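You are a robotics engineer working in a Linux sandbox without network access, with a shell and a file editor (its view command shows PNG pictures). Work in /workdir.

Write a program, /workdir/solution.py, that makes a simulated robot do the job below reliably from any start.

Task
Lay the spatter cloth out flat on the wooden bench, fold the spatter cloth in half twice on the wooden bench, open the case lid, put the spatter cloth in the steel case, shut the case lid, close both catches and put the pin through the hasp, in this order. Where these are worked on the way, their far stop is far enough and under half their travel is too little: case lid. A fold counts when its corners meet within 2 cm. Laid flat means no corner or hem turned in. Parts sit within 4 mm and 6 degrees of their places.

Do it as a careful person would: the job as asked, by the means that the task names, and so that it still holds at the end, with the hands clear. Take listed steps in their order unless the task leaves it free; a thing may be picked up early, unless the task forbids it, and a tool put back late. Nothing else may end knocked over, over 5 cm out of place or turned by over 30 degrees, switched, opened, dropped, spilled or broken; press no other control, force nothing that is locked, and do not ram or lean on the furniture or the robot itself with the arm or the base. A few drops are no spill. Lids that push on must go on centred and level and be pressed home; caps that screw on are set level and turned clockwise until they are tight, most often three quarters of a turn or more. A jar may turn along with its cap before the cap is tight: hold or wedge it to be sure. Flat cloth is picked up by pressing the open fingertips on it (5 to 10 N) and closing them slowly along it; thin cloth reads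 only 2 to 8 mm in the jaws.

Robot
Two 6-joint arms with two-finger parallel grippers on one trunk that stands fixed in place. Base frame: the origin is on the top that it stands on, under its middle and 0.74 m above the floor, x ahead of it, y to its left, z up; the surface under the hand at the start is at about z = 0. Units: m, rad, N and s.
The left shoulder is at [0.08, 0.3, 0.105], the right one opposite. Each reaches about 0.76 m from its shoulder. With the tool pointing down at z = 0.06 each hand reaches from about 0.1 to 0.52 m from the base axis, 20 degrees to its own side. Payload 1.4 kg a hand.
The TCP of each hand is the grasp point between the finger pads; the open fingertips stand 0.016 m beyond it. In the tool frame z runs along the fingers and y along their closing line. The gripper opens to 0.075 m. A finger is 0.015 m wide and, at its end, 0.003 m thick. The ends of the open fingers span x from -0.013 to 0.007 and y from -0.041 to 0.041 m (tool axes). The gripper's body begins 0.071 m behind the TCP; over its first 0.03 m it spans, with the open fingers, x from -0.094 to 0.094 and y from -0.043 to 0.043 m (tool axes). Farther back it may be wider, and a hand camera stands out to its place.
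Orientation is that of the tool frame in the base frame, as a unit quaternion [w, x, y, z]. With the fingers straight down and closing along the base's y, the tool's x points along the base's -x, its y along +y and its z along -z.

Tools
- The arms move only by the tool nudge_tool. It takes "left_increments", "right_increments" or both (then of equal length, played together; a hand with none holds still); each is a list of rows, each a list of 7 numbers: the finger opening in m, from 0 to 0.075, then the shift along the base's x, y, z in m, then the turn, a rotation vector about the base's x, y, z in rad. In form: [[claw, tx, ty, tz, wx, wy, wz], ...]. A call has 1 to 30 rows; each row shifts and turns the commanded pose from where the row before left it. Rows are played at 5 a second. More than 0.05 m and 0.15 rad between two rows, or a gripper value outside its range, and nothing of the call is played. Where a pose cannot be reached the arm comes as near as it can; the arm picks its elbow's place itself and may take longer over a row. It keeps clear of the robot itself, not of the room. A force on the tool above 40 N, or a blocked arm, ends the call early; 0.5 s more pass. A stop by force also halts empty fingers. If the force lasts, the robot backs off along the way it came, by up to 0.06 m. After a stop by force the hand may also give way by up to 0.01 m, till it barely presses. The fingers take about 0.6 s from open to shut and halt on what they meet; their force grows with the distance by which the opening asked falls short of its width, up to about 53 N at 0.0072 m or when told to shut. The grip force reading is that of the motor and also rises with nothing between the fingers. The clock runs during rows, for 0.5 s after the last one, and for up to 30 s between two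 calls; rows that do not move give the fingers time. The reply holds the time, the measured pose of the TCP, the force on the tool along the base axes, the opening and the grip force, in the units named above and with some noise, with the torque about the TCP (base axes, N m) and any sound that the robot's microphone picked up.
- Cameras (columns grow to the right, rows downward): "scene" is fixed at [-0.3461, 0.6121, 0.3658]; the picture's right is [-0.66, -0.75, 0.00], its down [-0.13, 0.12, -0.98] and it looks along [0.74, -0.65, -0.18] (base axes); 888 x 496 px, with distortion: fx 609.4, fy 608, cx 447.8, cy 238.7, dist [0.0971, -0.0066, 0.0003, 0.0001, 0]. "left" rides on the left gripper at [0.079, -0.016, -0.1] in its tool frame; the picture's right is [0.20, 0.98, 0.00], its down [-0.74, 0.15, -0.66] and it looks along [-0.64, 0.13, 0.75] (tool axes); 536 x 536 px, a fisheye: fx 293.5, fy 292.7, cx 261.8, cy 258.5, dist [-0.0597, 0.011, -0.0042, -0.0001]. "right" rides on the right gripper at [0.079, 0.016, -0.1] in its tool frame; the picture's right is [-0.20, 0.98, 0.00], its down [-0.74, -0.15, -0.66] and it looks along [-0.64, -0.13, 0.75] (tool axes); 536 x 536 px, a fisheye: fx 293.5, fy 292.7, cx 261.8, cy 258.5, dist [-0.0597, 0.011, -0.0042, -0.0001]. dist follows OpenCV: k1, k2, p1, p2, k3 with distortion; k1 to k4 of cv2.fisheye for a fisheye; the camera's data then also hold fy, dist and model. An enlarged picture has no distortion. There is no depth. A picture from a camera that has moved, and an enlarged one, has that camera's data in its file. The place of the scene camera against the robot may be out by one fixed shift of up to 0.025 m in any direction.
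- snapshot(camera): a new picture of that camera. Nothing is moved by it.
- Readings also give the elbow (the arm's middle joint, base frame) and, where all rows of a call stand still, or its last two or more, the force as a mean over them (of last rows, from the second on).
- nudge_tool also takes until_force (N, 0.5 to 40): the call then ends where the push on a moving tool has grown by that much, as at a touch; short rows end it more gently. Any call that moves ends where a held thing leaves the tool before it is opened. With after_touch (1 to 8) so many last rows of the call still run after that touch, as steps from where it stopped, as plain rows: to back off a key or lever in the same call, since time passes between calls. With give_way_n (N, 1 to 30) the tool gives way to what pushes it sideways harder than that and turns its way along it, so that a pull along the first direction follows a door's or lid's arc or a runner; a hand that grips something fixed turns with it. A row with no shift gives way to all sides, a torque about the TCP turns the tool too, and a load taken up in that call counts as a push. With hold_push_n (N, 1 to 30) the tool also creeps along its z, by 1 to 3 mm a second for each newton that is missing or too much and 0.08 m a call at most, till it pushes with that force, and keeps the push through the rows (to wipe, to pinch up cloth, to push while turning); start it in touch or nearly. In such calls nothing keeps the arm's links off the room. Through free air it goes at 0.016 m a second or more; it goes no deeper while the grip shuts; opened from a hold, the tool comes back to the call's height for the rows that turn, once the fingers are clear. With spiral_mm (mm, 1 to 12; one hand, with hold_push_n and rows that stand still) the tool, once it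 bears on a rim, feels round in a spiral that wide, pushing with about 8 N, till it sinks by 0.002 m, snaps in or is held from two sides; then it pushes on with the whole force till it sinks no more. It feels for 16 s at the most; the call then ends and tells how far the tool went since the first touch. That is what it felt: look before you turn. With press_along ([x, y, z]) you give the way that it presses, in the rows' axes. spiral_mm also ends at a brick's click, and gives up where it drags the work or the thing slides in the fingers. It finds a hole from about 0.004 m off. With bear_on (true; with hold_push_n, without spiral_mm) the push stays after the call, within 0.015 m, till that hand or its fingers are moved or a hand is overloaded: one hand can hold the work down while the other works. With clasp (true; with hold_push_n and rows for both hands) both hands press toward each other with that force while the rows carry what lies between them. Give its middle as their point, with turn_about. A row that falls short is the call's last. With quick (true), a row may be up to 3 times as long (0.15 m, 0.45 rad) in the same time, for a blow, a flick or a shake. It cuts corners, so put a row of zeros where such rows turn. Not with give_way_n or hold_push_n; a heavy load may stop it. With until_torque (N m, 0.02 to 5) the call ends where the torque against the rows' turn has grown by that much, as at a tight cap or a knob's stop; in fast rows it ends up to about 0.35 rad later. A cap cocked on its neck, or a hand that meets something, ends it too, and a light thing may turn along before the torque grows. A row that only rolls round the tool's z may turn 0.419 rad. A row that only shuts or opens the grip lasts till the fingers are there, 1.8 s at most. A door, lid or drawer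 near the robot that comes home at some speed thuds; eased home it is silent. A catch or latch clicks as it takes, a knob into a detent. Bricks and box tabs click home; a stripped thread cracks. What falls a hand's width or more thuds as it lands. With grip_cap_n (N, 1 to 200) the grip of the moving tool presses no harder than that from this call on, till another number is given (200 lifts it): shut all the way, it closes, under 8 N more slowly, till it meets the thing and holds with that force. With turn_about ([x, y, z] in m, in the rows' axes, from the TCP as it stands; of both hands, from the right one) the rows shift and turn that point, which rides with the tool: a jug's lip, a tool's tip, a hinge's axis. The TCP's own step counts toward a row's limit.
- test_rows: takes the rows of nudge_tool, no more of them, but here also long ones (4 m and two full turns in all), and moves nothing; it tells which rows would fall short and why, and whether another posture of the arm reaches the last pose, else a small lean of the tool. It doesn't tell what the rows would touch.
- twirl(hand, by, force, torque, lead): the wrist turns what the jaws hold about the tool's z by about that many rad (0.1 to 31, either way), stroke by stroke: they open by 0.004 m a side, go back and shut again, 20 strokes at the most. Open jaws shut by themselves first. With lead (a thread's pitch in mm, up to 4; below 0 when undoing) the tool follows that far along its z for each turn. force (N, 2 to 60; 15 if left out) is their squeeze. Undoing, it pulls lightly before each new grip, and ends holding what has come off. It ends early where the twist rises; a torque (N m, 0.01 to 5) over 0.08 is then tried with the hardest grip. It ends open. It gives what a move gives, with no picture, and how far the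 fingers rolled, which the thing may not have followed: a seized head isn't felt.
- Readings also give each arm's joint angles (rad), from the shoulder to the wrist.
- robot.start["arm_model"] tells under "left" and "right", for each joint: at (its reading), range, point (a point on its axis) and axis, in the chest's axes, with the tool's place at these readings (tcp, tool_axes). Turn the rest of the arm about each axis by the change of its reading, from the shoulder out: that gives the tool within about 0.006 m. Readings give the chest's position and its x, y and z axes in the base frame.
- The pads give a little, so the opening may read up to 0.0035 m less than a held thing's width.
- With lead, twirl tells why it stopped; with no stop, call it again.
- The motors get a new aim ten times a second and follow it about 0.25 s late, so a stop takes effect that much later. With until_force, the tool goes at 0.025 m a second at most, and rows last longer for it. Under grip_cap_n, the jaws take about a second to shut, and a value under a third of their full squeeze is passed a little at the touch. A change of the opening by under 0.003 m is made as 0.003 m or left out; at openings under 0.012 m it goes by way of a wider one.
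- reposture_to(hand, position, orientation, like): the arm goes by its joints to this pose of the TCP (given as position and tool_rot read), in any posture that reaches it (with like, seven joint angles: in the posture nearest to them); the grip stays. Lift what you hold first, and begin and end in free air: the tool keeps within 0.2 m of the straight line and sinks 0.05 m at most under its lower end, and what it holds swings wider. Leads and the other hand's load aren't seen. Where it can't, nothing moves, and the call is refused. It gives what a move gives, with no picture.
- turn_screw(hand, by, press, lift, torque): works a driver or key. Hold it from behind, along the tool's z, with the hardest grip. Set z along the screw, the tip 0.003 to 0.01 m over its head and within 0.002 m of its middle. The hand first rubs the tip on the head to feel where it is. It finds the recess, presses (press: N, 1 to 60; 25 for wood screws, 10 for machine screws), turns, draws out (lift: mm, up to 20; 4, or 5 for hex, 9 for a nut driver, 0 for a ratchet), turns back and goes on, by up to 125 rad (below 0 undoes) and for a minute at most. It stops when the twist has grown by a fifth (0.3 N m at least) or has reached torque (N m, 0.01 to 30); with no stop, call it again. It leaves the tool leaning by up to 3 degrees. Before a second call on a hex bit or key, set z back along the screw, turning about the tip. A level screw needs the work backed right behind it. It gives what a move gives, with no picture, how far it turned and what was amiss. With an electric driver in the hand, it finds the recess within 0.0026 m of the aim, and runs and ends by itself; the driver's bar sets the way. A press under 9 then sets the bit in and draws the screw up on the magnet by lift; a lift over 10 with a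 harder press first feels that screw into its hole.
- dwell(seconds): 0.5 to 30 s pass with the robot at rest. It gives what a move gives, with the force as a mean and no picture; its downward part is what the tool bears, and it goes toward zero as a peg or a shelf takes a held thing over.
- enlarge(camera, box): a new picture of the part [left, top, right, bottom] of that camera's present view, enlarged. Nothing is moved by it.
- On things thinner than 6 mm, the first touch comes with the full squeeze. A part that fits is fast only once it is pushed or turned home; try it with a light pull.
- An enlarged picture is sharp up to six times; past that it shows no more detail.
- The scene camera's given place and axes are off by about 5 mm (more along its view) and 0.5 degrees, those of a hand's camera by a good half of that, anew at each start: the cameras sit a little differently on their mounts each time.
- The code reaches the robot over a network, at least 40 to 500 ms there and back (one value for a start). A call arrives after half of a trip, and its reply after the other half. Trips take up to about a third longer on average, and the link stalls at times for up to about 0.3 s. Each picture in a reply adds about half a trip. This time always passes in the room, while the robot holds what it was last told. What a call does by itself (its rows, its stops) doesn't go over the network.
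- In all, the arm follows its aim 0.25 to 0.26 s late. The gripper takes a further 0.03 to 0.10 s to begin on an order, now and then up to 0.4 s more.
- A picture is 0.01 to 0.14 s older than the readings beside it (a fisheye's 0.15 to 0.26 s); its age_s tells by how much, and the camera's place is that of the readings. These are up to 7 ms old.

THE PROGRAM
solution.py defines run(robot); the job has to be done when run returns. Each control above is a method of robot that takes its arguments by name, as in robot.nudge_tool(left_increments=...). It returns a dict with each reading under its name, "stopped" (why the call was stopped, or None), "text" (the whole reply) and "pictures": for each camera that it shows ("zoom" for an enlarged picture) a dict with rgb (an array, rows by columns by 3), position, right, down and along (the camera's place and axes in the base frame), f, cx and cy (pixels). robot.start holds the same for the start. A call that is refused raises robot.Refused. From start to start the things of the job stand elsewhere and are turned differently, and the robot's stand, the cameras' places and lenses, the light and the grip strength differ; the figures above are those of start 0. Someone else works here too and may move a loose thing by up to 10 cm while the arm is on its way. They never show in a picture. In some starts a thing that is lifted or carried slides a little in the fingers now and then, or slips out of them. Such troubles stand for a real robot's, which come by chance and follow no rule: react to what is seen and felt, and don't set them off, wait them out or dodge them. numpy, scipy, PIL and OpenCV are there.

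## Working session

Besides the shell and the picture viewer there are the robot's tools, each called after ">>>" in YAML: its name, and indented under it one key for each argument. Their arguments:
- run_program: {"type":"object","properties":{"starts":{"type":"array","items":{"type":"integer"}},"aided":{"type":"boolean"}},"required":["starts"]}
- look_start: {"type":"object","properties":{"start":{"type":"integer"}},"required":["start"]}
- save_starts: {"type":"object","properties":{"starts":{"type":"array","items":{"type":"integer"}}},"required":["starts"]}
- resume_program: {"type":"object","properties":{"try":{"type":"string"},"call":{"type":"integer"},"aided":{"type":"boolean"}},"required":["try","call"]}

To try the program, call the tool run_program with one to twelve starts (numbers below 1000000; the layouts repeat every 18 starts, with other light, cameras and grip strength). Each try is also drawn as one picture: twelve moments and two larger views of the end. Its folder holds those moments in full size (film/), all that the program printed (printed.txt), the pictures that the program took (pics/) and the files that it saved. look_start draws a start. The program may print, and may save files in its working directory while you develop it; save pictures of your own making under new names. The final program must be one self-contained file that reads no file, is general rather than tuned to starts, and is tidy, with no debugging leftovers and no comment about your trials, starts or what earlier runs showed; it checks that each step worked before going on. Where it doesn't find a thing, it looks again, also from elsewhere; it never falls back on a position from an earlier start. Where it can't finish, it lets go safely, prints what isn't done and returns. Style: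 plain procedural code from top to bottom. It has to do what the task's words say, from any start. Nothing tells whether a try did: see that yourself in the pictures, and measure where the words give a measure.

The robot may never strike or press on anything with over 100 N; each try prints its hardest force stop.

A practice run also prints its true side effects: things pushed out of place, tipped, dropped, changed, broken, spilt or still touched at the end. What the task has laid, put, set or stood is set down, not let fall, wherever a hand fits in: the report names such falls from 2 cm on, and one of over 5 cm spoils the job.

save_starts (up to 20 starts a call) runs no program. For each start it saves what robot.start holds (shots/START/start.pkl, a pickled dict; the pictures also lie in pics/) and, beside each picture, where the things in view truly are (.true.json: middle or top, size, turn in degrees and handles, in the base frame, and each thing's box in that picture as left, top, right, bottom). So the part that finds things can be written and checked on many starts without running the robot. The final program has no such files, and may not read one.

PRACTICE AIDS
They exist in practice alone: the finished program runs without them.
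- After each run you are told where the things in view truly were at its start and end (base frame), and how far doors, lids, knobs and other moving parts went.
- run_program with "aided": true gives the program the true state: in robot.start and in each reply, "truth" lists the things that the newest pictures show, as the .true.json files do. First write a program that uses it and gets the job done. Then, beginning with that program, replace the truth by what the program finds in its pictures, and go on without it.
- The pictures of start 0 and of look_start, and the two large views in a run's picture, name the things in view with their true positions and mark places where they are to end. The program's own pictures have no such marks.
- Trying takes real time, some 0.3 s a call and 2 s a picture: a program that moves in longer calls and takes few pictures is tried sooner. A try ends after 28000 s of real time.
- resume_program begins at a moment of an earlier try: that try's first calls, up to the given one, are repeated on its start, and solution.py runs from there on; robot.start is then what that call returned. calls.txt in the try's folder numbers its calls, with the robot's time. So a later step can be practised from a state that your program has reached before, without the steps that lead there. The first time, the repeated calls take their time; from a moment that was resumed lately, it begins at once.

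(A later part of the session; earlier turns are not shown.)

```bash
cd /workdir; cat src/a_geom.py src/c_move.py
```

```text
"""Lay the spatter cloth flat, fold it twice, shut it in the steel case, close the catches and pin the hasp."""
import itertools
from types import SimpleNamespace

import cv2
import numpy as np
from scipy.ndimage import label, map_coordinates
from scipy.optimize import least_squares
from scipy.spatial.transform import Rotation

# ---------------------------------------------------------------- the arms

SIDE = {"left": 1.0, "right": -1.0}
OTHER = {"left": "right", "right": "left"}
JOINT_LOW = np.array([-2.5, -1.536, 0.4, -1.536, -1.536, -2.059])
JOINT_HIGH = np.array([2.5, 2.059, 3.054, 1.536, 1.536, 2.059])
DOWN = np.diag([-1.0, 1.0, -1.0])
UP = np.array([0.0, 0.0, 1.0])
TIP = np.array([0.003, 0.0, 0.016])  # between the fingertips, in tool axes
OPEN = 0.075

S = SimpleNamespace()  # what the program knows of the robot and the bench


class Failed(Exception):
    """A step could not be done."""


def unit(v):
    v = np.asarray(v, float)
    return v / (np.linalg.norm(v, axis=-1, keepdims=True) + 1e-12)


def size(v):
    return np.linalg.norm(v, axis=-1)


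def turn(axis, angle):
    """Rotation matrices about the x, y or z axis (0, 1, 2)."""
    angle = np.asarray(angle, float)
    i, j = (axis + 1) % 3, (axis + 2) % 3
    R = np.zeros(angle.shape + (3, 3))
    R[..., axis, axis] = 1
    R[..., i, i] = R[..., j, j] = np.cos(angle)
    R[..., j, i] = np.sin(angle)
    R[..., i, j] = -np.sin(angle)
    return R


def spin(vector):
    return Rotation.from_rotvec(vector).as_matrix()


def arm_base(hand):
    return np.array([0.06, 0.3 * SIDE[hand], 0.105])


def links(hand, q):
    """Origin and axes of the upper arm, the forearm, the wrist and the tool at joint angles q."""
    q = np.moveaxis(np.asarray(q, float), -1, 0)
    post = turn(2, q[0])
    upper = post @ turn(1, q[1])
    fore = upper @ turn(1, q[2])
    wrist = fore @ turn(1, q[3])
    tool = wrist @ turn(0, q[4]) @ turn(2, q[5])
    shoulder = arm_base(hand) + post @ [0.02, 0, 0]
    elbow = shoulder + upper @ [0, 0, 0.264]
    swivel = elbow + fore @ [-0.06, 0, 0.245] + wrist @ [0, 0, 0.074]
    return (shoulder, upper), (elbow, fore), (swivel, wrist), (swivel + tool @ [0.044, 0, 0.1663], tool)


def forward(hand, q):
    return links(hand, q)[3]


def inverse(hand, p, R):
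    """Joint angles for TCP poses; NaN where the arm is too short."""
    w = p - R @ [0.044, 0, 0.1663] - arm_base(hand)
    post = np.arctan2(w[..., 1], w[..., 0])
    M = turn(2, -post) @ R
    pitch = (np.arctan2(M[..., 0, 2], M[..., 2, 2]) + 1) % (2 * np.pi) - 1
    out = size(w[..., :2]) - 0.02 - 0.074 * np.sin(pitch)
    up = w[..., 2] - 0.074 * np.cos(pitch)
    a, b = 0.264, np.hypot(0.06, 0.245)
    cosine = (out ** 2 + up ** 2 - a ** 2 - b ** 2) / (2 * a * b)
    bend = np.arccos(np.where(abs(cosine) > 1, np.nan, cosine))
    lift = np.arctan2(out, up) - np.arctan2(b * np.sin(bend), a + b * np.cos(bend))
    elbow = bend + np.arctan2(0.06, 0.245)
    swing = -np.arcsin(np.clip(M[..., 1, 2], -1, 1))
    return np.stack([post, lift, elbow, pitch - lift - elbow, swing, np.arctan2(M[..., 1, 0], M[..., 1, 1])], -1)


def joint_room(q):
    """How far the tightest joint is from its limit, or the wrist from over the base; negative out of reach."""
    pitch = np.cumsum(q[..., 1:4], -1)
    out = 0.02 + np.sin(pitch) @ [0.264, 0.245, 0.074] - 0.06 * np.cos(pitch[..., 1])
    return np.nan_to_num(np.minimum(np.minimum(q - JOINT_LOW, JOINT_HIGH - q).min(-1), 4 * (out - 0.05)), nan=-1.0)


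def read_joints(reply, hand):
    j, s = reply[hand + "_joint angles"], -SIDE[hand]
    return np.array([s * j[0], j[1], j[3], j[4], s * (j[5] - np.pi / 2), s * j[6]])


def true_tool(hand, q, errors):
    """The true TCP pose at readings q. errors: joint offsets, base shift, camera shift and turn, base tilt."""
    p, R = forward(hand, q + errors[:6])
    tilt = spin([*errors[15:], 0])
    return (p - arm_base(hand)) @ tilt.T + arm_base(hand) + errors[6:9], tilt @ R


def readings_for(hand, p, R):
    """The joint readings at which the TCP truly has this pose."""
    errors = S.errors[hand]
    tilt = spin([*errors[15:], 0])
    return inverse(hand, (p - arm_base(hand) - errors[6:9]) @ tilt + arm_base(hand), tilt.T @ R) - errors[:6]


def true_camera(hand, q, errors):
    p, R = true_tool(hand, q, errors)
    s = SIDE[hand]
    along, right = unit([-0.643, 0.133 * s, 0.754]), unit([0.203 * s, 0.979, 0])
    down = unit(np.cross(along, right))
    mount = np.column_stack([np.cross(down, along), down, along])
    return p + R @ ([0.079, -0.0163 * s, -0.1002] + errors[9:12]), R @ spin(errors[12:15]) @ mount


# ---------------------------------------------------------------- the cameras

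def to_pixels(view, X):
    """Pixels of points given in the camera's own axes."""
    r = np.hypot(X[..., 0], X[..., 1]) + 1e-12
    if view.get("model") == "fisheye":
        t = np.minimum(np.arctan2(r, X[..., 2]), 1.5)
        scale = t * np.polyval([*view["dist"][3::-1], 1], t * t) / r
    else:
        scale = 1 / np.maximum(X[..., 2], 1e-6)
    return X[..., :2] * scale[..., None] * [view["f"], view.get("fy", view["f"])] + [view["cx"], view["cy"]]


def to_rays(view, pixels):
    """Directions of pixels in the camera's own axes."""
    xy = (np.asarray(pixels, float) - [view["cx"], view["cy"]]) / [view["f"], view.get("fy", view["f"])]
    t = r = size(xy)[..., None]
    if view.get("model") == "fisheye":
        for _ in range(8):
            t = np.minimum(r / np.polyval([*view["dist"][3::-1], 1], t * t), 1.5)
    else:
        t = np.arctan(r)
    return np.concatenate([unit(xy) * np.sin(t), np.cos(t)], -1)


def project(view, points):
    return to_pixels(view, (np.asarray(points, float) - view["eye"]) @ view["axes"])


def rays(view, pixels):
    return to_rays(view, pixels) @ view["axes"].T


def on_plane(view, pixels, z):
    d = rays(view, pixels)
    return view["eye"] + d * ((z - view["eye"][2]) / np.minimum(d[..., 2:], -1e-6))


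def sample(view, image, points):
    """The values of an image of this view at a grid of points in the room."""
    uv = project(view, points).astype(np.float32)
    return cv2.remap(image.astype(np.float32), uv[..., 0], uv[..., 1], cv2.INTER_LINEAR)


# ---------------------------------------------------------------- keeping clear

# The case's frame has x along the hinge and y from the catches to the hinge. The bench's frame is the case's as it
# is first found. In it, these bound the free bench:
LEAFLET_X, TRAY_X, TRAY_Y, FIXTURE_Y = 0.12, -0.025, -0.507, 0.2
PILE = 0.09  # what lies loose on the bench is no higher


def from_frame(frame, x, y, z):
    return np.stack(np.broadcast_arrays(x, y, z), -1) @ turn(2, frame[2]).T + [frame[0], frame[1], 0]


def to_frame(frame, points):
    return (np.asarray(points, float) - [frame[0], frame[1], 0]) @ turn(2, frame[2])


def at_case(x, y, z=0.0):
    return from_frame(S.case, x, y, z)


def at_bench(x, y, z=0.0):
    return from_frame(S.bench, x, y, z)


def in_bench(points):
    return to_frame(S.bench, points)


def body(hand, q, grip, errors=None):
    """Centres and radii of spheres that cover the arm. The fingers come first and the upper arm last."""
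    errors = S.errors[hand] if errors is None else errors
    half = grip / 2
    finger = ((0.002, 0.002, 0.012, 0.004), (-0.002, 0.003, 0, 0.008), (-0.008, 0.004, -0.015, 0.012),
              (-0.012, 0.007, -0.035, 0.016), (-0.006, 0.012, -0.058, 0.015), (-0.04, 0.008, -0.052, 0.02),
              (-0.08, 0.012, -0.06, 0.014))
    gripper = [[x, side * (half + y), z, r] for x, y, z, r in finger for side in (1, -1)]
    gripper += [[x, y, -0.083, 0.017] for x in (-0.078, -0.044, -0.012) for y in (-0.03, 0.03)]
    gripper += [[-0.07, 0, -0.105, 0.03], [-0.044, 0, -0.115, 0.034], [-0.044, 0, -0.15, 0.034],
                [0.03, -0.008 * SIDE[hand], -0.11, 0.01], [0.085, -0.016 * SIDE[hand], -0.104, 0.02]]
    parts = ([[0, 0, z, 0.038] for z in (0, 0.07, 0.14, 0.2)],
             [[0, 0, 0, 0.05]] + [[-0.06, 0, z, 0.035] for z in (0.05, 0.11, 0.17)],
             [[-0.07, 0, 0, 0.044], [-0.03, 0, -0.04, 0.035], [0, 0, -0.074, 0.045]], gripper)
    centres = [origin[..., None, :] + np.array(part)[:, :3] @ np.swapaxes(R, -1, -2)
               for (origin, R), part in zip(links(hand, q + errors[:6]), parts)]
    radii = np.concatenate([np.array(part)[:, 3] for part in parts[::-1]])
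    return np.concatenate(centres[::-1], -2) + errors[6:9], radii


def box_distance(points, low, high):
    gap = np.maximum(np.array(low) - points, points - np.array(high))
    return size(np.maximum(gap, 0)) + np.minimum(gap.max(-1), 0)


def own_clearance(hand, q, grip, other):
    """How far the arm keeps from the robot itself, beyond the room that the robot insists on."""
    centres, radii = body(hand, q, grip, np.zeros(9))
    own = size(centres[..., :-4, None, :] - centres[..., None, -4:-1, :]).min(-1) - radii[-1] - 0.012
    own[..., -4:] = 1
    centres, radii = centres[..., :-4, :], radii[:-4]
    gaps = [own, size(centres[..., :2]) - np.where(centres[..., 2] < 0.12, 0.062, 0.04)]
    gaps += [box_distance(centres, [0.025, y - 0.1, -1], [0.095, y + 0.1, 0.07]) - 0.017 for y in (-0.3, 0.3)]
    if other is not False:
        other = joints(OTHER[hand]) if other is True else other
        theirs, their_radii = body(OTHER[hand], other, S.grip[OTHER[hand]], np.zeros(9))
        squares = (centres ** 2).sum(-1)[..., None] + (theirs ** 2).sum(-1)[..., None, :]
        apart = np.sqrt(abs(squares - 2 * centres @ np.swapaxes(theirs, -1, -2)))
        gaps.append((apart - their_radii).min(-1) - 0.015)
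    return (np.min(gaps, 0) - radii).min(-1)


def case_boxes():
    """The ring, the catches, and the shut case with its handle or the walls and lid of the open one."""
    boxes = [([-0.14, -0.087], [-0.106, -0.063, 0.056]), ([-0.088, -0.14], [0.088, -0.106, 0.06])]
    boxes += [([x - 0.018, -0.168], [x + 0.018, -0.106, 0.042]) for x in (-0.07, 0.07)]
    if not S.lid_open:
        return boxes + [([-0.112, -0.115], [0.112, 0.12, 0.056]), ([-0.052, -0.072], [0.052, -0.058, 0.088])]
    boxes += [([x - 0.003, -0.115], [x + 0.003, 0.115, 0.05]) for x in (-0.109, 0.109)]
    boxes += [([-0.112, y], [0.112, 0.19, z]) for y, z in ((0.106, 0.09), (0.115, 0.16), (0.13, 0.29))]
    return boxes + [([-0.112, -0.115], [0.112, -0.106, 0.05])]


def clearance(hand, q, grip=OPEN, floor=0.0, case=True, other=True):
    """The arm's least distance from the room. The bench counts as `floor` high, and not for the fingers at 0."""
    centres, radii = body(hand, q, grip)
    local, radii = in_bench(centres[..., :-4, :]), radii[:-4]
    bench = local[..., 2] - floor
    if floor == 0:
        bench[..., :8] = 1
    boxes = [([-1, -2], [TRAY_X, TRAY_Y, 0.012]), ([-1, -2], [TRAY_X, TRAY_Y - 0.02, 0.045]), ([-1, FIXTURE_Y], [1, 2, 0.075])]
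    gaps = [bench, 0.866 * (LEAFLET_X - local[..., 0]) + 0.5 * local[..., 2]]
    gaps += [box_distance(local, [*low, -1], high) for low, high in boxes]
    if case:
        local = to_frame(S.case, centres[..., :-4, :])
        gaps += [box_distance(local, [*low, -1], high) for low, high in case_boxes()]
    return np.nan_to_num(np.minimum((np.min(gaps, 0) - radii).min(-1), own_clearance(hand, q, grip, other)), nan=-1.0)


# ---------------------------------------------------------------- moving

def joints(hand):
    return read_joints(S.reply, hand)


def tip_pose(hand):
    p, R = true_tool(hand, joints(hand), S.errors[hand])
    return p + R @ TIP, R


def joints_at(hand, tip, R):
    return readings_for(hand, tip - R @ TIP, R)


def width(hand):
    return S.reply[hand + "_grip_width"]


def angle_between(A, B):
    return np.arccos(np.clip(((A * B).sum((-1, -2)) - 1) / 2, -1, 1))


def hand_axes(yaw, lean=0.0):
    """Fingers down and closing across the heading `yaw`, their tips leaning forward along it."""
    return turn(2, yaw) @ turn(1, -np.asarray(lean)) @ DOWN


def play(rows, **options):
    """Send rows to the hands. Returns why they were stopped, if they were."""
    for first in range(0, max(map(len, rows.values())), 30):
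        part = {hand: np.array(r[first:first + 30], float) for hand, r in rows.items()}
        S.reply = S.robot.nudge_tool(**{hand + "_increments": r.tolist() for hand, r in part.items()}, **options)
        S.grip.update({hand: r[-1, 0] for hand, r in part.items()})
        if S.reply["stopped"]:
            return S.reply["stopped"]
    return None


def follow(paths, step=0.035, grip=None, **options):
    """Run the hands together along finely spaced paths of joint readings, at most `step` a row."""
    poses = {hand: forward(hand, path) for hand, path in paths.items()}
    if any(np.isnan(p).any() for p, _ in poses.values()):
        raise Failed("a place is out of reach")
    effort = np.max([np.maximum(size(np.diff(p, axis=0)) / step, angle_between(R[1:], R[:-1]) / 0.135)
                     for p, R in poses.values()], 0)
    effort = np.r_[0, np.cumsum(effort + 1e-6)]
    marks = np.linspace(0, effort[-1], int(effort[-1]) + 2)
    rows = {}
    for hand, path in paths.items():
        p, R = forward(hand, np.stack([np.interp(marks, effort, joint) for joint in np.transpose(path)], -1))
        turns = Rotation.from_matrix(R[1:] @ R[:-1].transpose(0, 2, 1)).as_rotvec()
        rows[hand] = np.c_[np.full(len(turns), S.grip[hand] if grip is None else grip), np.diff(p, axis=0), turns]
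    return play(rows, **options)


def through(waypoints, pieces=12):
    """A finely spaced path through joint waypoints."""
    return np.concatenate([np.linspace(a, b, pieces, axis=-2) for a, b in zip(waypoints, waypoints[1:])], -2)


def line(hand, tip, R=None):
    """The joint path on which the fingertips go straight to a place."""
    start, R0 = tip_pose(hand)
    share = np.linspace(0, 1, 25)[:, None]
    turning = np.zeros(3) if R is None else Rotation.from_matrix(R @ R0.T).as_rotvec()
    return joints_at(hand, start + share * (tip - start), spin(share * turning) @ R0)


def go(hand, tip, R=None, **options):
    return follow({hand: line(hand, tip, R)}, **options)


def shift(hands, by, step=0.03, **options):
    """Move the hands by a vector without turning them."""
    count = int(size(np.array(by, float)) / step) + 1
    return play({hand: [[S.grip[hand], *np.divide(by, count), 0, 0, 0]] * count for hand in hands}, **options)


def settle(aims, within=0.0012):
    """Take out what the soft joints leave between the fingertips and their aims."""
    for gain in (1, 0.8, 0.6, 0.5):
        misses = {hand: aim - tip_pose(hand)[0] for hand, aim in aims.items()}
        rows = {hand: [[S.grip[hand], *miss * min(gain, 0.03 / size(miss)), 0, 0, 0]]
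                for hand, miss in misses.items() if size(miss) > within}
        if not rows or play(rows):
            return


def fingers(hands, openings, **options):
    return play({hand: [[opening, 0, 0, 0, 0, 0, 0] for opening in openings] for hand in hands}, **options)


def travel(hand, goal, grip=None, floor=PILE):
    """Take the arm through free air to the joint readings `goal`, round what is in the way."""
    start = joints(hand)
    spread = np.linspace(0, 0.7, 240)[:, None] * [1, 1, 1, 1, 0.5, 0.3]
    vias = np.clip((start + goal) / 2 + spread * S.random.normal(size=spread.shape), JOINT_LOW + 0.06, JOINT_HIGH - 0.06)
    paths = through([start + 0 * vias, vias, goal + 0 * vias], 9)
    tight = np.maximum(0.03 - clearance(hand, paths, floor=floor), 0) + 0.3 * np.maximum(0.05 - joint_room(paths), 0)
    via = vias[np.argmin(size(vias - start) + size(vias - goal) + 1000 * (tight ** 2).sum(1) + 10 * tight.sum(1))]
    if follow({hand: through([start, via, goal], 20)}, step=0.045, grip=grip):
        raise Failed(f"the {hand} arm met something on its way")
    return size(forward(hand, joints(hand))[0] - forward(hand, goal)[0]) < 0.03


def park(hand):
    """Fold the arm back over its own base."""
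    travel(hand, np.array([0.1 * SIDE[hand], -0.5, 1.95, 1.2, 0, 0]), grip=OPEN)


# ---------------------------------------------------------------- looking

def arms_in_sight(hand, q):
    """The spheres that can hide something from this hand's camera: its own arm above the wrist, and the other arm."""
    (own, own_radii), (theirs, their_radii) = body(hand, q, OPEN), body(OTHER[hand], joints(OTHER[hand]), OPEN)
    fixed = np.r_[theirs, [arm_base(h) - 0.05 * UP for h in SIDE]]
    fixed = np.broadcast_to(fixed, own.shape[:-2] + fixed.shape)
    return np.concatenate([own[..., -8:, :], fixed], -2), np.r_[own_radii[-8:], their_radii, 0.05, 0.05] + 0.008


def look(hand, box=None):
    """A picture from a hand's camera, with the camera's true place."""
    if box is None:
        view = S.robot.snapshot(camera=hand)["pictures"][hand]
    else:
        view = S.robot.enlarge(camera=hand, box=[int(b) for b in box])["pictures"]["zoom"]
    view = dict(view, hand=hand, q=joints(hand), grip=width(hand), arms=arms_in_sight(hand, joints(hand)))
    view["eye"], view["axes"] = true_camera(hand, view["q"], S.errors[hand])
    keep_view(view)  # dev
    return view


def viewpoints(hand, target, near, far, count=6000, slants=(0, 1)):
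    """Reachable joint readings from which the camera sees the target above the fingers."""
    slant, bearing, roll, distance = S.random.uniform([slants[0], 0, 0, near], [slants[1], 7, 7, far], (count, 4)).T
    camera = turn(2, bearing) @ turn(1, np.pi - slant) @ turn(2, roll)
    eye = target - camera[..., 2] * distance[:, None]
    eye0, axes0 = true_camera(hand, joints(hand), S.errors[hand])
    p0, R0 = true_tool(hand, joints(hand), S.errors[hand])
    R = camera @ turn(0, -0.48) @ axes0.T @ R0
    q = readings_for(hand, eye + R @ (R0.T @ (p0 - eye0)), R)
    good = joint_room(q) > 0.1
    good[good] = clearance(hand, q[good], floor=PILE) > 0.025
    return q[good]


def behind_arms(eye, directions, centres, radii):
    centres = centres - eye[..., None, :]
    grazing = np.sqrt(np.maximum((centres ** 2).sum(-1) - radii ** 2, 0))
    return (directions @ np.swapaxes(centres, -1, -2) > grazing[..., None, :]).any(-1)


def shows(hand, q, spots):
    """Which spots the camera has in clear sight at joint readings q, and the way from it to each."""
    eye, axes = true_camera(hand, q, S.errors[hand])
    lens = S.robot.start["pictures"][hand]
    ways = spots - eye[..., None, :]
    u, v = np.moveaxis(to_pixels(lens, ways @ axes) - [lens["cx"], lens["cy"]], -1, 0)
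    clear = (np.hypot(u, v) < 245) & (v < 0.6 * np.maximum(0, abs(u) - 100) - 55)
    return clear & ~behind_arms(eye, unit(ways), *arms_in_sight(hand, q)), ways


def look_over(hand, spots, views=(), distance=0.35, from_side=False):
    """Take the picture that adds most to what the views so far show of these spots."""
    spots = np.reshape(spots, (-1, 3))
    q = viewpoints(hand, spots.mean(0), 0.6 * distance, 1.5 * distance, 8000, (1.2, 1.7) if from_side else (0, 1))
    if len(q) == 0:
        raise Failed("there is no view of a place")
    clear, ways = shows(hand, q, spots)
    worth = clear * abs(from_side - unit(ways)[..., 2] ** 2) * np.minimum(distance / size(ways), 1)
    for view in views:
        seen, old_ways = shows(view["hand"], view["q"], spots)
        worth *= np.where(seen, 0.4 * np.minimum(size(unit(ways) - unit(old_ways)) / 0.45, 1), 1)
    travel(hand, q[np.argmax(worth.sum(1) / (1 + 0.04 * size(q - joints(hand))))], grip=OPEN)
    return look(hand)


def square(middle, side, count=5):
    """A level grid of spots about a point."""
    steps = np.linspace(-side / 2, side / 2, count)
    return middle + np.array([[x, y, 0] for x in steps for y in steps])


def rough_case(view):
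    """The place (x, y, yaw) of the shut case, if this view shows most of it."""
    mask = case_mask(view)
    if mask is None:
        return None
    points = on_plane(view, outline(mask), CASE_TOP)[:, :2]
    middle, sides, angle = cv2.minAreaRect(points.astype(np.float32) * 1000)
    if min(sides) < 150 or max(sides) > 330:
        return None
    yaws = np.radians(angle) + np.arange(4) * np.pi / 2
    lid = np.stack(np.meshgrid(np.linspace(-0.05, 0.05, 20), np.linspace(-0.09, -0.04, 20), [0.075]), -1)[:, :, 0]
    dark = view["rgb"][..., 1] < 0.6 * np.median(view["rgb"][mask][:, 1])
    handle = [sample(view, dark, lid @ turn(2, yaw).T + np.r_[middle, 0] / 1000).mean() + np.cos(yaw) for yaw in yaws]
    return np.r_[np.array(middle) / 1000, (yaws[np.argmax(handle)] + np.pi) % (2 * np.pi) - np.pi]


def find_case():
    """Find the case, and from views all round it what the readings of each arm are out by."""
    rest = {hand: joints(hand) for hand in SIDE}
    for hand in SIDE:
        shift([hand], [-0.08, 0, 0.02])
        park(hand)
    for hand, y in (("left", 0.1), ("right", -0.1), ("left", 0.3), ("right", -0.3)):
        case = rough_case(look_over(hand, square([0.35, y, 0], 0.3)))
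        if case is not None:
            break
        park(hand)
    else:
        raise Failed("the case was not found")
    S.case, S.bench, views = case, case, []
    for _ in range(2):
        for hand in ("left", "right"):
            park(OTHER[hand])
            q = viewpoints(hand, at_case(0, 0, CASE_TOP), 0.2, 0.45, 12000)
            chosen = [q[0]]
            while len(chosen) < 10:
                chosen.append(q[np.argmax(size((q[:, None] - chosen) * [2, 1.5, 1.5, 1.5, 1, 0.7]).min(1))])
            while chosen:
                travel(hand, chosen.pop(np.argmin(size(chosen - joints(hand)))))
                views.append(look(hand))
        S.case, S.errors, left_over = fit_errors(views, S.case, rest)
        note("case", S.case, "left over", np.percentile(left_over, [50, 80, 100]) * 293, len(left_over))  # dev
        if np.percentile(left_over, 80) < 0.008:
            S.bench = S.case
            return
    raise Failed("the views of the case do not agree")


def locate_case(hand):
    """Look where the case now stands. True if its outline is that of the shut case."""
    park(OTHER[hand])
    views, rim = [], at_case(*np.meshgrid(*[np.linspace(-CASE_HALF, CASE_HALF, 3)] * 2), CASE_TOP / 2)
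    for count in range(1, 5):
        views.append(look_over(hand, rim, views, 0.3))
        lines = [(view["eye"], case_outline(view) @ view["axes"].T) for view in views]
        if count == 1 or sum(len(line) for _, line in lines) < 120:
            continue
        case = S.case
        for scale in (0.04, 0.01, 0.003):
            fit = least_squares(outline_misses, case, x_scale=[0.02, 0.02, 0.05], loss="cauchy", f_scale=scale, args=(lines,))
            case = fit.x
        note("locate", case - S.case, np.percentile(abs(fit.fun), [50, 70, 90]), len(fit.fun), D.truth["steel case"]["centre"], D.truth["steel case"]["yaw"])  # dev
        if np.percentile(abs(fit.fun), 70) < 0.008:
            S.case = case
            return True
    return False


def begin(robot):
    S.robot, S.reply = robot, robot.start
    S.grip = {hand: OPEN for hand in SIDE}
    S.errors = {hand: 0 * ERROR_SPREAD for hand in SIDE}
    S.random = np.random.default_rng(0)
    S.case = S.bench = np.array([0.36, 0.1, 0.0])
    S.lid_open, S.held, S.pin = False, {}, None
```

```bash
cd /workdir; cat src/d_hold.py src/e_see.py
```

```text
# ---------------------------------------------------------------- taking and carrying

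HOVER = 0.06
RELEASE = 0.029  # from this height the pinched pleat springs open as it lands


def heading(v):
    return np.arctan2(v[..., 1], v[..., 0])


def level(angle):
    """The level unit vector with this heading."""
    return np.stack([np.cos(angle), np.sin(angle), 0 * angle], -1)


def wrap(angle, period=2 * np.pi):
    return (angle + period / 2) % period - period / 2


def strain(hand, q, grip, want=0.015, **room):
    """A cost that is nil where the arm has room in its joints and round it, and passes 1 where it has too little."""
    return (np.maximum(0.16 - joint_room(q), 0) / 0.09) ** 4 + (
        np.maximum(want - clearance(hand, q, grip, **room), 0) / (want - 0.004)) ** 4


def stance(hand, point, closing, grip, tilt=0.0, toward=(0, 0, 0), **room):
    """The best tool axes for a pinch at a point along the heading `closing`, and their cost.

    The fingertips are level, or by `tilt` the one ahead is higher. If they can, they point down and so far `toward`."""
    yaw, lean = (a.ravel() for a in np.meshgrid(closing + np.radians(np.arange(0, 360, 5)), np.arange(-0.75, 0.8, 0.05)))
    R = hand_axes(yaw, lean)
    cost = size(R[..., 2] * [1, 1, 0] - toward) ** 2 + 8 * wrap(yaw + np.pi / 2 - closing, np.pi) ** 2
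    R, cost = spin(tilt * level(closing - np.pi / 2)) @ R[cost < 2], cost[cost < 2]
    for rise in (0, HOVER):
        q = joints_at(hand, point + rise * UP, R)
        cost = cost + strain(hand, q, grip, **room) + 0.015 * np.nan_to_num((q[:, 4:] ** 2).sum(1))
    return R[np.argmin(cost)], cost.min()


def stances(points, closings, grip, tilt):
    """The tool axes for hands that pinch at the same time and keep clear of each other, and the greater cost."""
    axes, costs, other = {}, {}, False
    for hand in ("left", "right", "left"):
        across = points[OTHER[hand]] - points[hand]
        toward = unit(across) * max(0, 6 * (0.205 - size(across)))
        axes[hand], costs[hand] = stance(hand, points[hand], closings[hand], grip, tilt, toward, other=other)
        other = joints_at(hand, points[hand] + HOVER / 2 * UP, axes[hand])
    return axes, max(costs.values())


def hover(hand, point, R, opening):
    if not travel(hand, joints_at(hand, point + HOVER * UP, R), grip=opening):
        raise Failed(f"the {hand} arm was kept from its place")


def bear_down(points, push):
    """From above them, set the fingertips on these points and press."""
    follow({hand: line(hand, point + 0.012 * UP) for hand, point in points.items()}, 0.02)
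    settle({hand: point + 0.009 * UP for hand, point in points.items()}, 0.002)
    shift(points, -0.012 * UP)
    play({hand: [[S.grip[hand], 0, 0, 0, 0, 0, 0]] * 5 for hand in points}, hold_push_n=push, press_along=[0, 0, -1])


def pinch(points, scoop=0 * UP, push=7):
    """From above it, press the open fingertips on the cloth and close them along it. True if cloth is then held.

    With `scoop`, the way into the cloth, the finger ahead stays and the other brings it the top layer alone."""
    bear_down(points, push)
    for hand in points: look(hand)  # dev
    for _ in range(3):
        steps = np.arange(0, max(map(width, points)) - 0.003, 0.004)[::-1]
        rows = [[opening, *(0.002 * scoop), 0, 0, 0] for opening in steps] + [[0] * 7]
        if not play(dict.fromkeys(points, rows), hold_push_n=push, press_along=[0, 0, -1]):
            break
    S.held.update({hand: tip_pose(hand)[1] for hand in points})
    ease(points, 0.015)
    for hand in points: look(hand); note("pinched", hand, width(hand))  # dev
    return all(map(holds, points))


def holds(hand):
    return width(hand) > 0.00025


def ease(hands, height=0.012):
    """Take the push off the bench."""
    aims = {hand: tip_pose(hand)[0] * [1, 1, 0] + height * UP for hand in hands}
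    shift(hands, (0.012 + height) * UP)
    settle(aims, 0.006)


def plan_carry(hand, route, beside):
    """Joint readings that take the fingertips along a route, the jaws kept square to the cloth as the arm allows."""
    start, R = tip_pose(hand)
    points = through([start, *route], 6)
    turning = Rotation.from_matrix(S.held[hand] @ R.T).as_rotvec()
    wishes = spin(np.linspace(0, 1, len(points))[:, None] * turning) @ R
    path = [joints(hand)]
    for k, (point, wish) in enumerate(zip(points[1:], wishes[1:]), 1):
        hem, other = np.cross(wish[:, 1], UP), beside is not None and beside[k]
        for spread in (0.4, 0.12, 0.03):
            tries = spin(np.linspace(0, spread, 120)[:, None] * S.random.normal(size=(120, 3))) @ R
            q = joints_at(hand, point, tries)
            cost = 0.6 * angle_between(tries, wish) ** 2 + 2 * (tries[..., 1] @ hem) ** 2 + 0.2 * size(q - path[-1]) ** 2
            best = np.argmin(np.nan_to_num(cost + strain(hand, q, 0, 0.02, other=other), nan=1e9))
            R = tries[best]
        path.append(q[best])


def carry(routes, step=0.02, **options):
    """Take the hands along their routes, turning them to the axes in S.held."""
    paths = {}
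    for hand in ("left", "right", "left") if len(routes) > 1 else routes:
        paths[hand] = plan_carry(hand, routes[hand], paths.get(OTHER[hand]))
    for hand, path in paths.items():  # dev
        note("carry", hand, "room", joint_room(path).min(), "clear", clearance(hand, path, 0, other=paths.get(OTHER[hand], False)).min(), "jump", abs(np.diff(path, axis=0)).max(), "z", forward(hand, path[-1])[1][:, 2].round(2), "y", forward(hand, path[-1])[1][:, 1].round(2))  # dev
    return follow({hand: through(path, 4) for hand, path in paths.items()}, step, **options)


def turn_held(hands, angle):
    S.held.update({hand: turn(2, wrap(angle)) @ S.held[hand] for hand in hands})


def between_hands():
    return tip_pose("right")[0] - tip_pose("left")[0]


def abreast(x, y, z, span):
    """Places for the two hands side by side about a point of the bench's frame."""
    return {hand: at_bench(x, y + SIDE[hand] * span / 2, z) for hand in SIDE}


def stretch(most):
    """Move the hands apart till the cloth between them is taut. Returns how far apart they then are."""
    way = unit(between_hands())
    while size(between_hands()) < most:
        stopped = play({hand: [[0, *(-0.003 * SIDE[hand] * way), 0, 0, 0], [0] * 7, [0] * 7] for hand in SIDE})
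        pull = np.subtract(S.reply["left_force"], S.reply["right_force"]) @ way / 2
        note("span", size(between_hands()), "pull", pull)  # dev
        if stopped or pull > 3:
            break
    return size(between_hands())


def let_go(hands, opening=0.06):
    """Open the fingers where they are and lift them clear."""
    fingers(hands, [0.012, opening / 2, opening, opening])
    carry({hand: [tip_pose(hand)[0] + 0.07 * UP] for hand in hands})


def put_down():
    """Lower what the hands hold till it rests on something, and let go of it."""
    for hand in SIDE:
        if S.grip[hand] == 0 and holds(hand):
            shift([hand], -max(tip_pose(hand)[0][2] - 0.02, 0.001) * UP, 0.02, until_force=8)
    for hand in SIDE:
        fingers([hand], [max(S.grip[hand], 0.04)] * 2, grip_cap_n=200)
        if tip_pose(hand)[0][2] < 0.15:
            shift([hand], 0.07 * UP)


# ---------------------------------------------------------------- seeing the cloth

CLOTH = 0.303  # its side
CELL = 0.001
MAP_X, MAP_Y = np.arange(-0.40, 0.25, CELL), np.arange(-0.70, 0.0, CELL)  # in the bench's frame


def tints(view):
    """How much redder than green, and how much greener than blue, each pixel is; and the same for the wood."""
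    rgb = np.log(cv2.GaussianBlur(view["rgb"].astype(np.float32), (0, 0), 0.8) + 3)
    red, yellow = rgb[..., 0] - rgb[..., 1], rgb[..., 1] - rgb[..., 2]
    wood = (red > 0.08) & (red < 0.33) & (yellow > 0.2) & (yellow < 0.55)
    usual = (np.median(red[wood]), np.median(yellow[wood])) if wood.sum() > 3000 else (0.2, 0.35)
    return red - usual[0], yellow - usual[1]


def orangeness(view):
    """About 1 on the cloth and 0 on the wood."""
    red, yellow = tints(view)
    return np.where(red > yellow + 0.4, 0, (red - 0.4 * yellow) / 0.21)


def wooden(view):
    red, yellow = tints(view)
    return (abs(red) < 0.1) & (abs(yellow) < 0.17) & (orangeness(view) < 0.5)


def unhidden(view):
    """The pixels that are inside the lens's circle and not behind the fingers or an arm."""
    mask = np.zeros(view["rgb"].shape[:2], np.uint8)
    cv2.circle(mask, (int(view["cx"]), int(view["cy"])), 272, 1, -1)
    mask[:3] = mask[:, :3] = mask[:, -3:] = mask[355:] = 0
    p, R = true_tool(view["hand"], view["q"], S.errors[view["hand"]])
    finger = np.array([[0.009, -0.002, 0.019], [0.009, 0.006, 0.019], [0.009, 0.03, -0.054], [0.009, 0.03, -0.07],
                       [-0.05, -0.002, -0.06], [-0.013, -0.002, 0.016]]) + [0, view["grip"] / 2, 0]
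    for side in (1, -1):
        cv2.fillPoly(mask, [project(view, p + (finger * [1, side, 1]) @ R.T).round().astype(np.int32)], 0)
    small = rays(view, np.mgrid[0:mask.shape[0]:4, 0:mask.shape[1]:4][::-1].transpose(1, 2, 0) + 1.5)
    hidden = behind_arms(view["eye"], small.reshape(-1, 3), *view["arms"]).reshape(small.shape[:2])
    return mask * ~cv2.resize(hidden.astype(np.uint8), mask.shape[::-1], interpolation=cv2.INTER_NEAREST).astype(bool)


def map_points(z=0.001):
    return at_bench(MAP_X[:, None], MAP_Y, z)


def from_map(pixels, z=0.001):
    return at_bench(MAP_X[0] + CELL * pixels[..., 1], MAP_Y[0] + CELL * pixels[..., 0], z)


def cloth_map(views, z=0.001):
    """The bench cells that the cloth covers in every view that shows them."""
    points = map_points(z)
    seen = [sample(view, unhidden(view), points) > 0.99 for view in views]
    orange = np.min([np.where(s, sample(view, orangeness(view), points), 9) for view, s in zip(views, seen)], 0)
    seen = np.any(seen, 0)
    mask = cv2.morphologyEx((seen & (orange > 0.5)).astype(np.uint8), cv2.MORPH_CLOSE, np.ones((5, 5)))
    parts = blobs(mask, 3000)
    return cv2.drawContours(0 * mask, [outline(parts[0])], -1, 1, -1) if parts else None


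def corners_of(mask):
    """The sharp, square corners of an outline, each with its two straight edges and how far these run."""
    line = from_map(outline(mask).astype(float))
    run = np.r_[0, np.cumsum(size(np.diff(line[::5], axis=0)))]
    line = np.stack([np.interp(np.arange(0, run[-1], CELL), np.interp(np.arange(len(line)) / 5, np.arange(len(run)), run), c)
                     for c in line.T], -1)
    ahead, behind = unit(np.roll(line, -18, 0) - line), unit(np.roll(line, 18, 0) - line)
    sharp = np.where(np.cross(ahead, behind)[:, 2] > 0, (ahead * behind).sum(1), -1)
    found = []
    for k in np.nonzero((sharp > -0.55) & (sharp >= np.max([np.roll(sharp, s) for s in range(-14, 15)], 0)))[0]:
        edges = []
        for way in (1, -1):
            side = line[(k + way * np.arange(4, 330)) % len(line)]
            for count in (22, 30, 45, 70, 100, 130, 160, 190, 210, 230, 250, 270, 290):
                middle = side[:count].mean(0)
                along = np.linalg.svd(side[:count] - middle, full_matrices=False)[2][0]
                bow = size(np.cross(side[:count] - middle, along)).max()
                if count > 22 and bow > 0.0015 + 0.015 * count * CELL:
                    break
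                if count <= 45:
                    edge = dict(middle=middle, along=along * np.sign(along @ (middle - line[k])), bow=bow)
                edge["run"] = (count + 4) * CELL
            edges.append(edge)
        a, b = edges
        skew = np.arcsin(np.clip(a["along"] @ b["along"], -1, 1))
        if abs(skew) < 0.6:
            gone = np.linalg.lstsq(np.c_[a["along"], -b["along"]], b["middle"] - a["middle"], rcond=None)[0][0]
            point = a["middle"] + gone * a["along"]
            doubt = abs(skew) / 0.2 + size(line - point).min() / 0.004 + (a["bow"] + b["bow"]) / 0.004
            found.append(dict(point=point, edges=edges, inward=unit(a["along"] + b["along"]), doubt=doubt))
    return found


def roughness(view, points):
    """How strongly the cloth's shading breaks at a grid of points 1 mm apart: hems and creases stand out."""
    shade = np.log(sample(view, view["rgb"].sum(-1, dtype=np.float32), points) + 10)
    return abs(cv2.GaussianBlur(shade, (0, 0), 1.2) - cv2.GaussianBlur(shade, (0, 0), 3))


def corners_in(view):
    """The corners that one view shows clear of anything that hides the cloth, with how rough each is."""
    mask, found = cloth_map([view]), []
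    for corner in [] if mask is None else corners_of(mask):
        a, b = (edge["along"] for edge in corner["edges"])
        steps = np.arange(-0.006, 0.06, CELL)
        patch = corner["point"] + steps[:, None, None] * a + steps[:, None] * b
        seen = sample(view, unhidden(view), patch) > 0.99
        if seen[:25, :25].all():
            inner = roughness(view, patch[10:, 10:])[3:-10, 3:-10][seen[13:-10, 13:-10]]
            found.append(dict(corner, rough=np.percentile(inner, 97)))
    return found


def sure_corners(views):
    """The corners on which views from different sides agree, and which so lie on the bench; the surest first."""
    sightings = sorted((c for view in views for c in corners_in(view)), key=lambda c: c["doubt"])
    sure = []
    while sightings:
        first = sightings[0]
        alike = [size(c["point"] - first["point"]) < 0.01 and c["inward"] @ first["inward"] > 0.9 for c in sightings]
        group = [c for c, same in zip(sightings, alike) if same]
        sightings = [c for c, same in zip(sightings, alike) if not same]
        if len(group) > 1:
            points, rough = np.array([c["point"] for c in group]), min(c["rough"] for c in group)
            doubt = np.mean([c["doubt"] for c in group]) + size(points.std(0)) / 0.003 + min(rough / 0.06, 1.5)
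            sure.append(dict(first, point=points.mean(0), rough=rough, doubt=doubt))
    return sorted(sure, key=lambda c: c["doubt"])


def survey(middle):
    """Views of the cloth, sought first about `middle`, that show all its rim twice; and its outline."""
    park("left")
    views, spots = [], square(middle, 0.36)
    for _ in range(5):
        views.append(look_over("right", spots, views))
        mask = cloth_map(views)
        if mask is None:
            spots = square(middle, 0.5, 7)
            continue
        rim = outline(cv2.dilate(mask, np.ones((15, 15))))
        spots = from_map(rim[::len(rim) // 36])
        if (np.sum([shows("right", view["q"], spots)[0] for view in views], 0) >= 2).all():
            break
    if mask is None:
        raise Failed("the cloth was not found")
    return views, mask


def rim_of(mask):
    return from_map(outline(mask).astype(float))


def middle_of(mask):
    return from_map(np.argwhere(mask).mean(0)[::-1], 0)


def corner_near(view, point, inward, reach=0.03):
    """The square corner that a view shows about a point, as (place, inward), or None."""
    steps, fits = np.arange(-reach, reach + 0.02, CELL), []
    orange, clear = np.clip(orangeness(view), 0, 1), unhidden(view)
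    for angle in np.arange(-0.3, 0.31, 0.05):
        a, b = level(heading(inward) + angle - np.pi / 4), level(heading(inward) + angle + np.pi / 4)
        patch = point + steps[:, None, None] * a + steps[:, None] * b
        seen = (sample(view, clear, patch) > 0.99) & (size(patch - point - 0.01 * inward) < reach + 0.008)
        votes = (2 * sample(view, orange, patch) - 1) * seen
        within = votes[::-1, ::-1].cumsum(0).cumsum(1)[::-1, ::-1]
        i, j = np.unravel_index(np.argmax(within), within.shape)
        wrong = np.maximum(votes, 0).sum() - within[i, j]
        edges = min(seen[max(i - 3, 0), j:j + 25].sum(), seen[i:i + 25, max(j - 3, 0)].sum())
        if min(i, j) > 2 and edges > 8 and within[i, j] > 120 and wrong < 0.15 * within[i, j]:
            fits.append((wrong, patch[i, j] - CELL / 2 * (a + b), unit(a + b)))
    note("corner_near", *((min(f[0] for f in fits), min(fits, key=lambda fit: fit[0])[1] - point) if fits else ()))  # dev
    return min(fits, key=lambda fit: fit[0])[1:] if fits else None


def into_cloth(corners):
    """The way into the cloth from the hem between a left and a right corner."""
    return np.cross(UP, unit(corners["right"] - corners["left"]) * [1, 1, 0])


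def end_in(views, corners, reach=0.04):
    """Fit a square end as broad as these corners are apart to the bare wood that the views show round it.

    Returns its corners, and how far inside it the wood reaches on average."""
    middle, breadth = (corners["left"] + corners["right"]) / 2, size(corners["right"] - corners["left"])
    ahead, aside = np.arange(-reach, reach + 0.02, CELL), np.arange(-breadth / 2 - reach, breadth / 2 + reach, CELL)
    layers = [(view, wooden(view) * clear, (orangeness(view) > 0.5) * clear) for view in views for clear in [unhidden(view)]]
    count, fits = int(breadth / CELL), []
    for angle in np.arange(-0.25, 0.251, 0.01):
        way = level(heading(into_cloth(corners)) + angle)
        patch = middle + ahead[:, None, None] * way + aside[:, None] * np.cross(way, UP)
        wood = np.max([sample(view, bare, patch) for view, bare, _ in layers], 0)
        cloth = np.max([sample(view, orange, patch) for view, _, orange in layers], 0) * (1 - wood)
        wood_in, cloth_in = (cells[::-1].cumsum(0)[::-1].cumsum(1) for cells in (wood, cloth))
        wood_in, cloth_in = (cells[:, count:] - cells[:, :-count] for cells in (wood_in, cloth_in))
        cost = 2 * wood_in + cloth.sum() - cloth_in
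        i, j = np.unravel_index(np.argmin(cost), cost.shape)
        ends = {"left": patch[i, j] - CELL / 2 * way, "right": patch[i, j + count] - CELL / 2 * way}
        fits.append((cost[i, j], ends, wood_in[i, j] / count * CELL if cloth_in[i, j] > 8 * count else 1))
    return min(fits, key=lambda fit: fit[0])[1:]


def bundle(mask):
    """The least rectangle round an outline: its corners from the near left one counterclockwise, and its sides."""
    box = from_map(cv2.boxPoints(cv2.minAreaRect(outline(mask))))
    box = box[np.argsort((heading(box - box.mean(0)) - S.bench[2] - np.pi / 2) % (2 * np.pi))]
    return box, size(box[[1, 3]] - box[0])


def spread_of(mask):
    """The share of the whole cloth's area that an outline covers."""
    return mask.sum() * (CELL / CLOTH) ** 2


def turn_between(before, after):
    """By how much an outline has turned counterclockwise since an earlier one."""
    angles, reaches = np.radians(np.arange(0, 360, 5)), []
    for mask in (before, after):
        rim = rim_of(mask) - middle_of(mask)
        reaches.append([(size(rim) * (abs(wrap(heading(rim) - angle)) < 0.07)).max() for angle in angles])
    steps = np.arange(-4, 28)
    return angles[1] * steps[np.argmax([np.corrcoef(np.roll(reaches[0], k), reaches[1])[0, 1] for k in steps])]
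```

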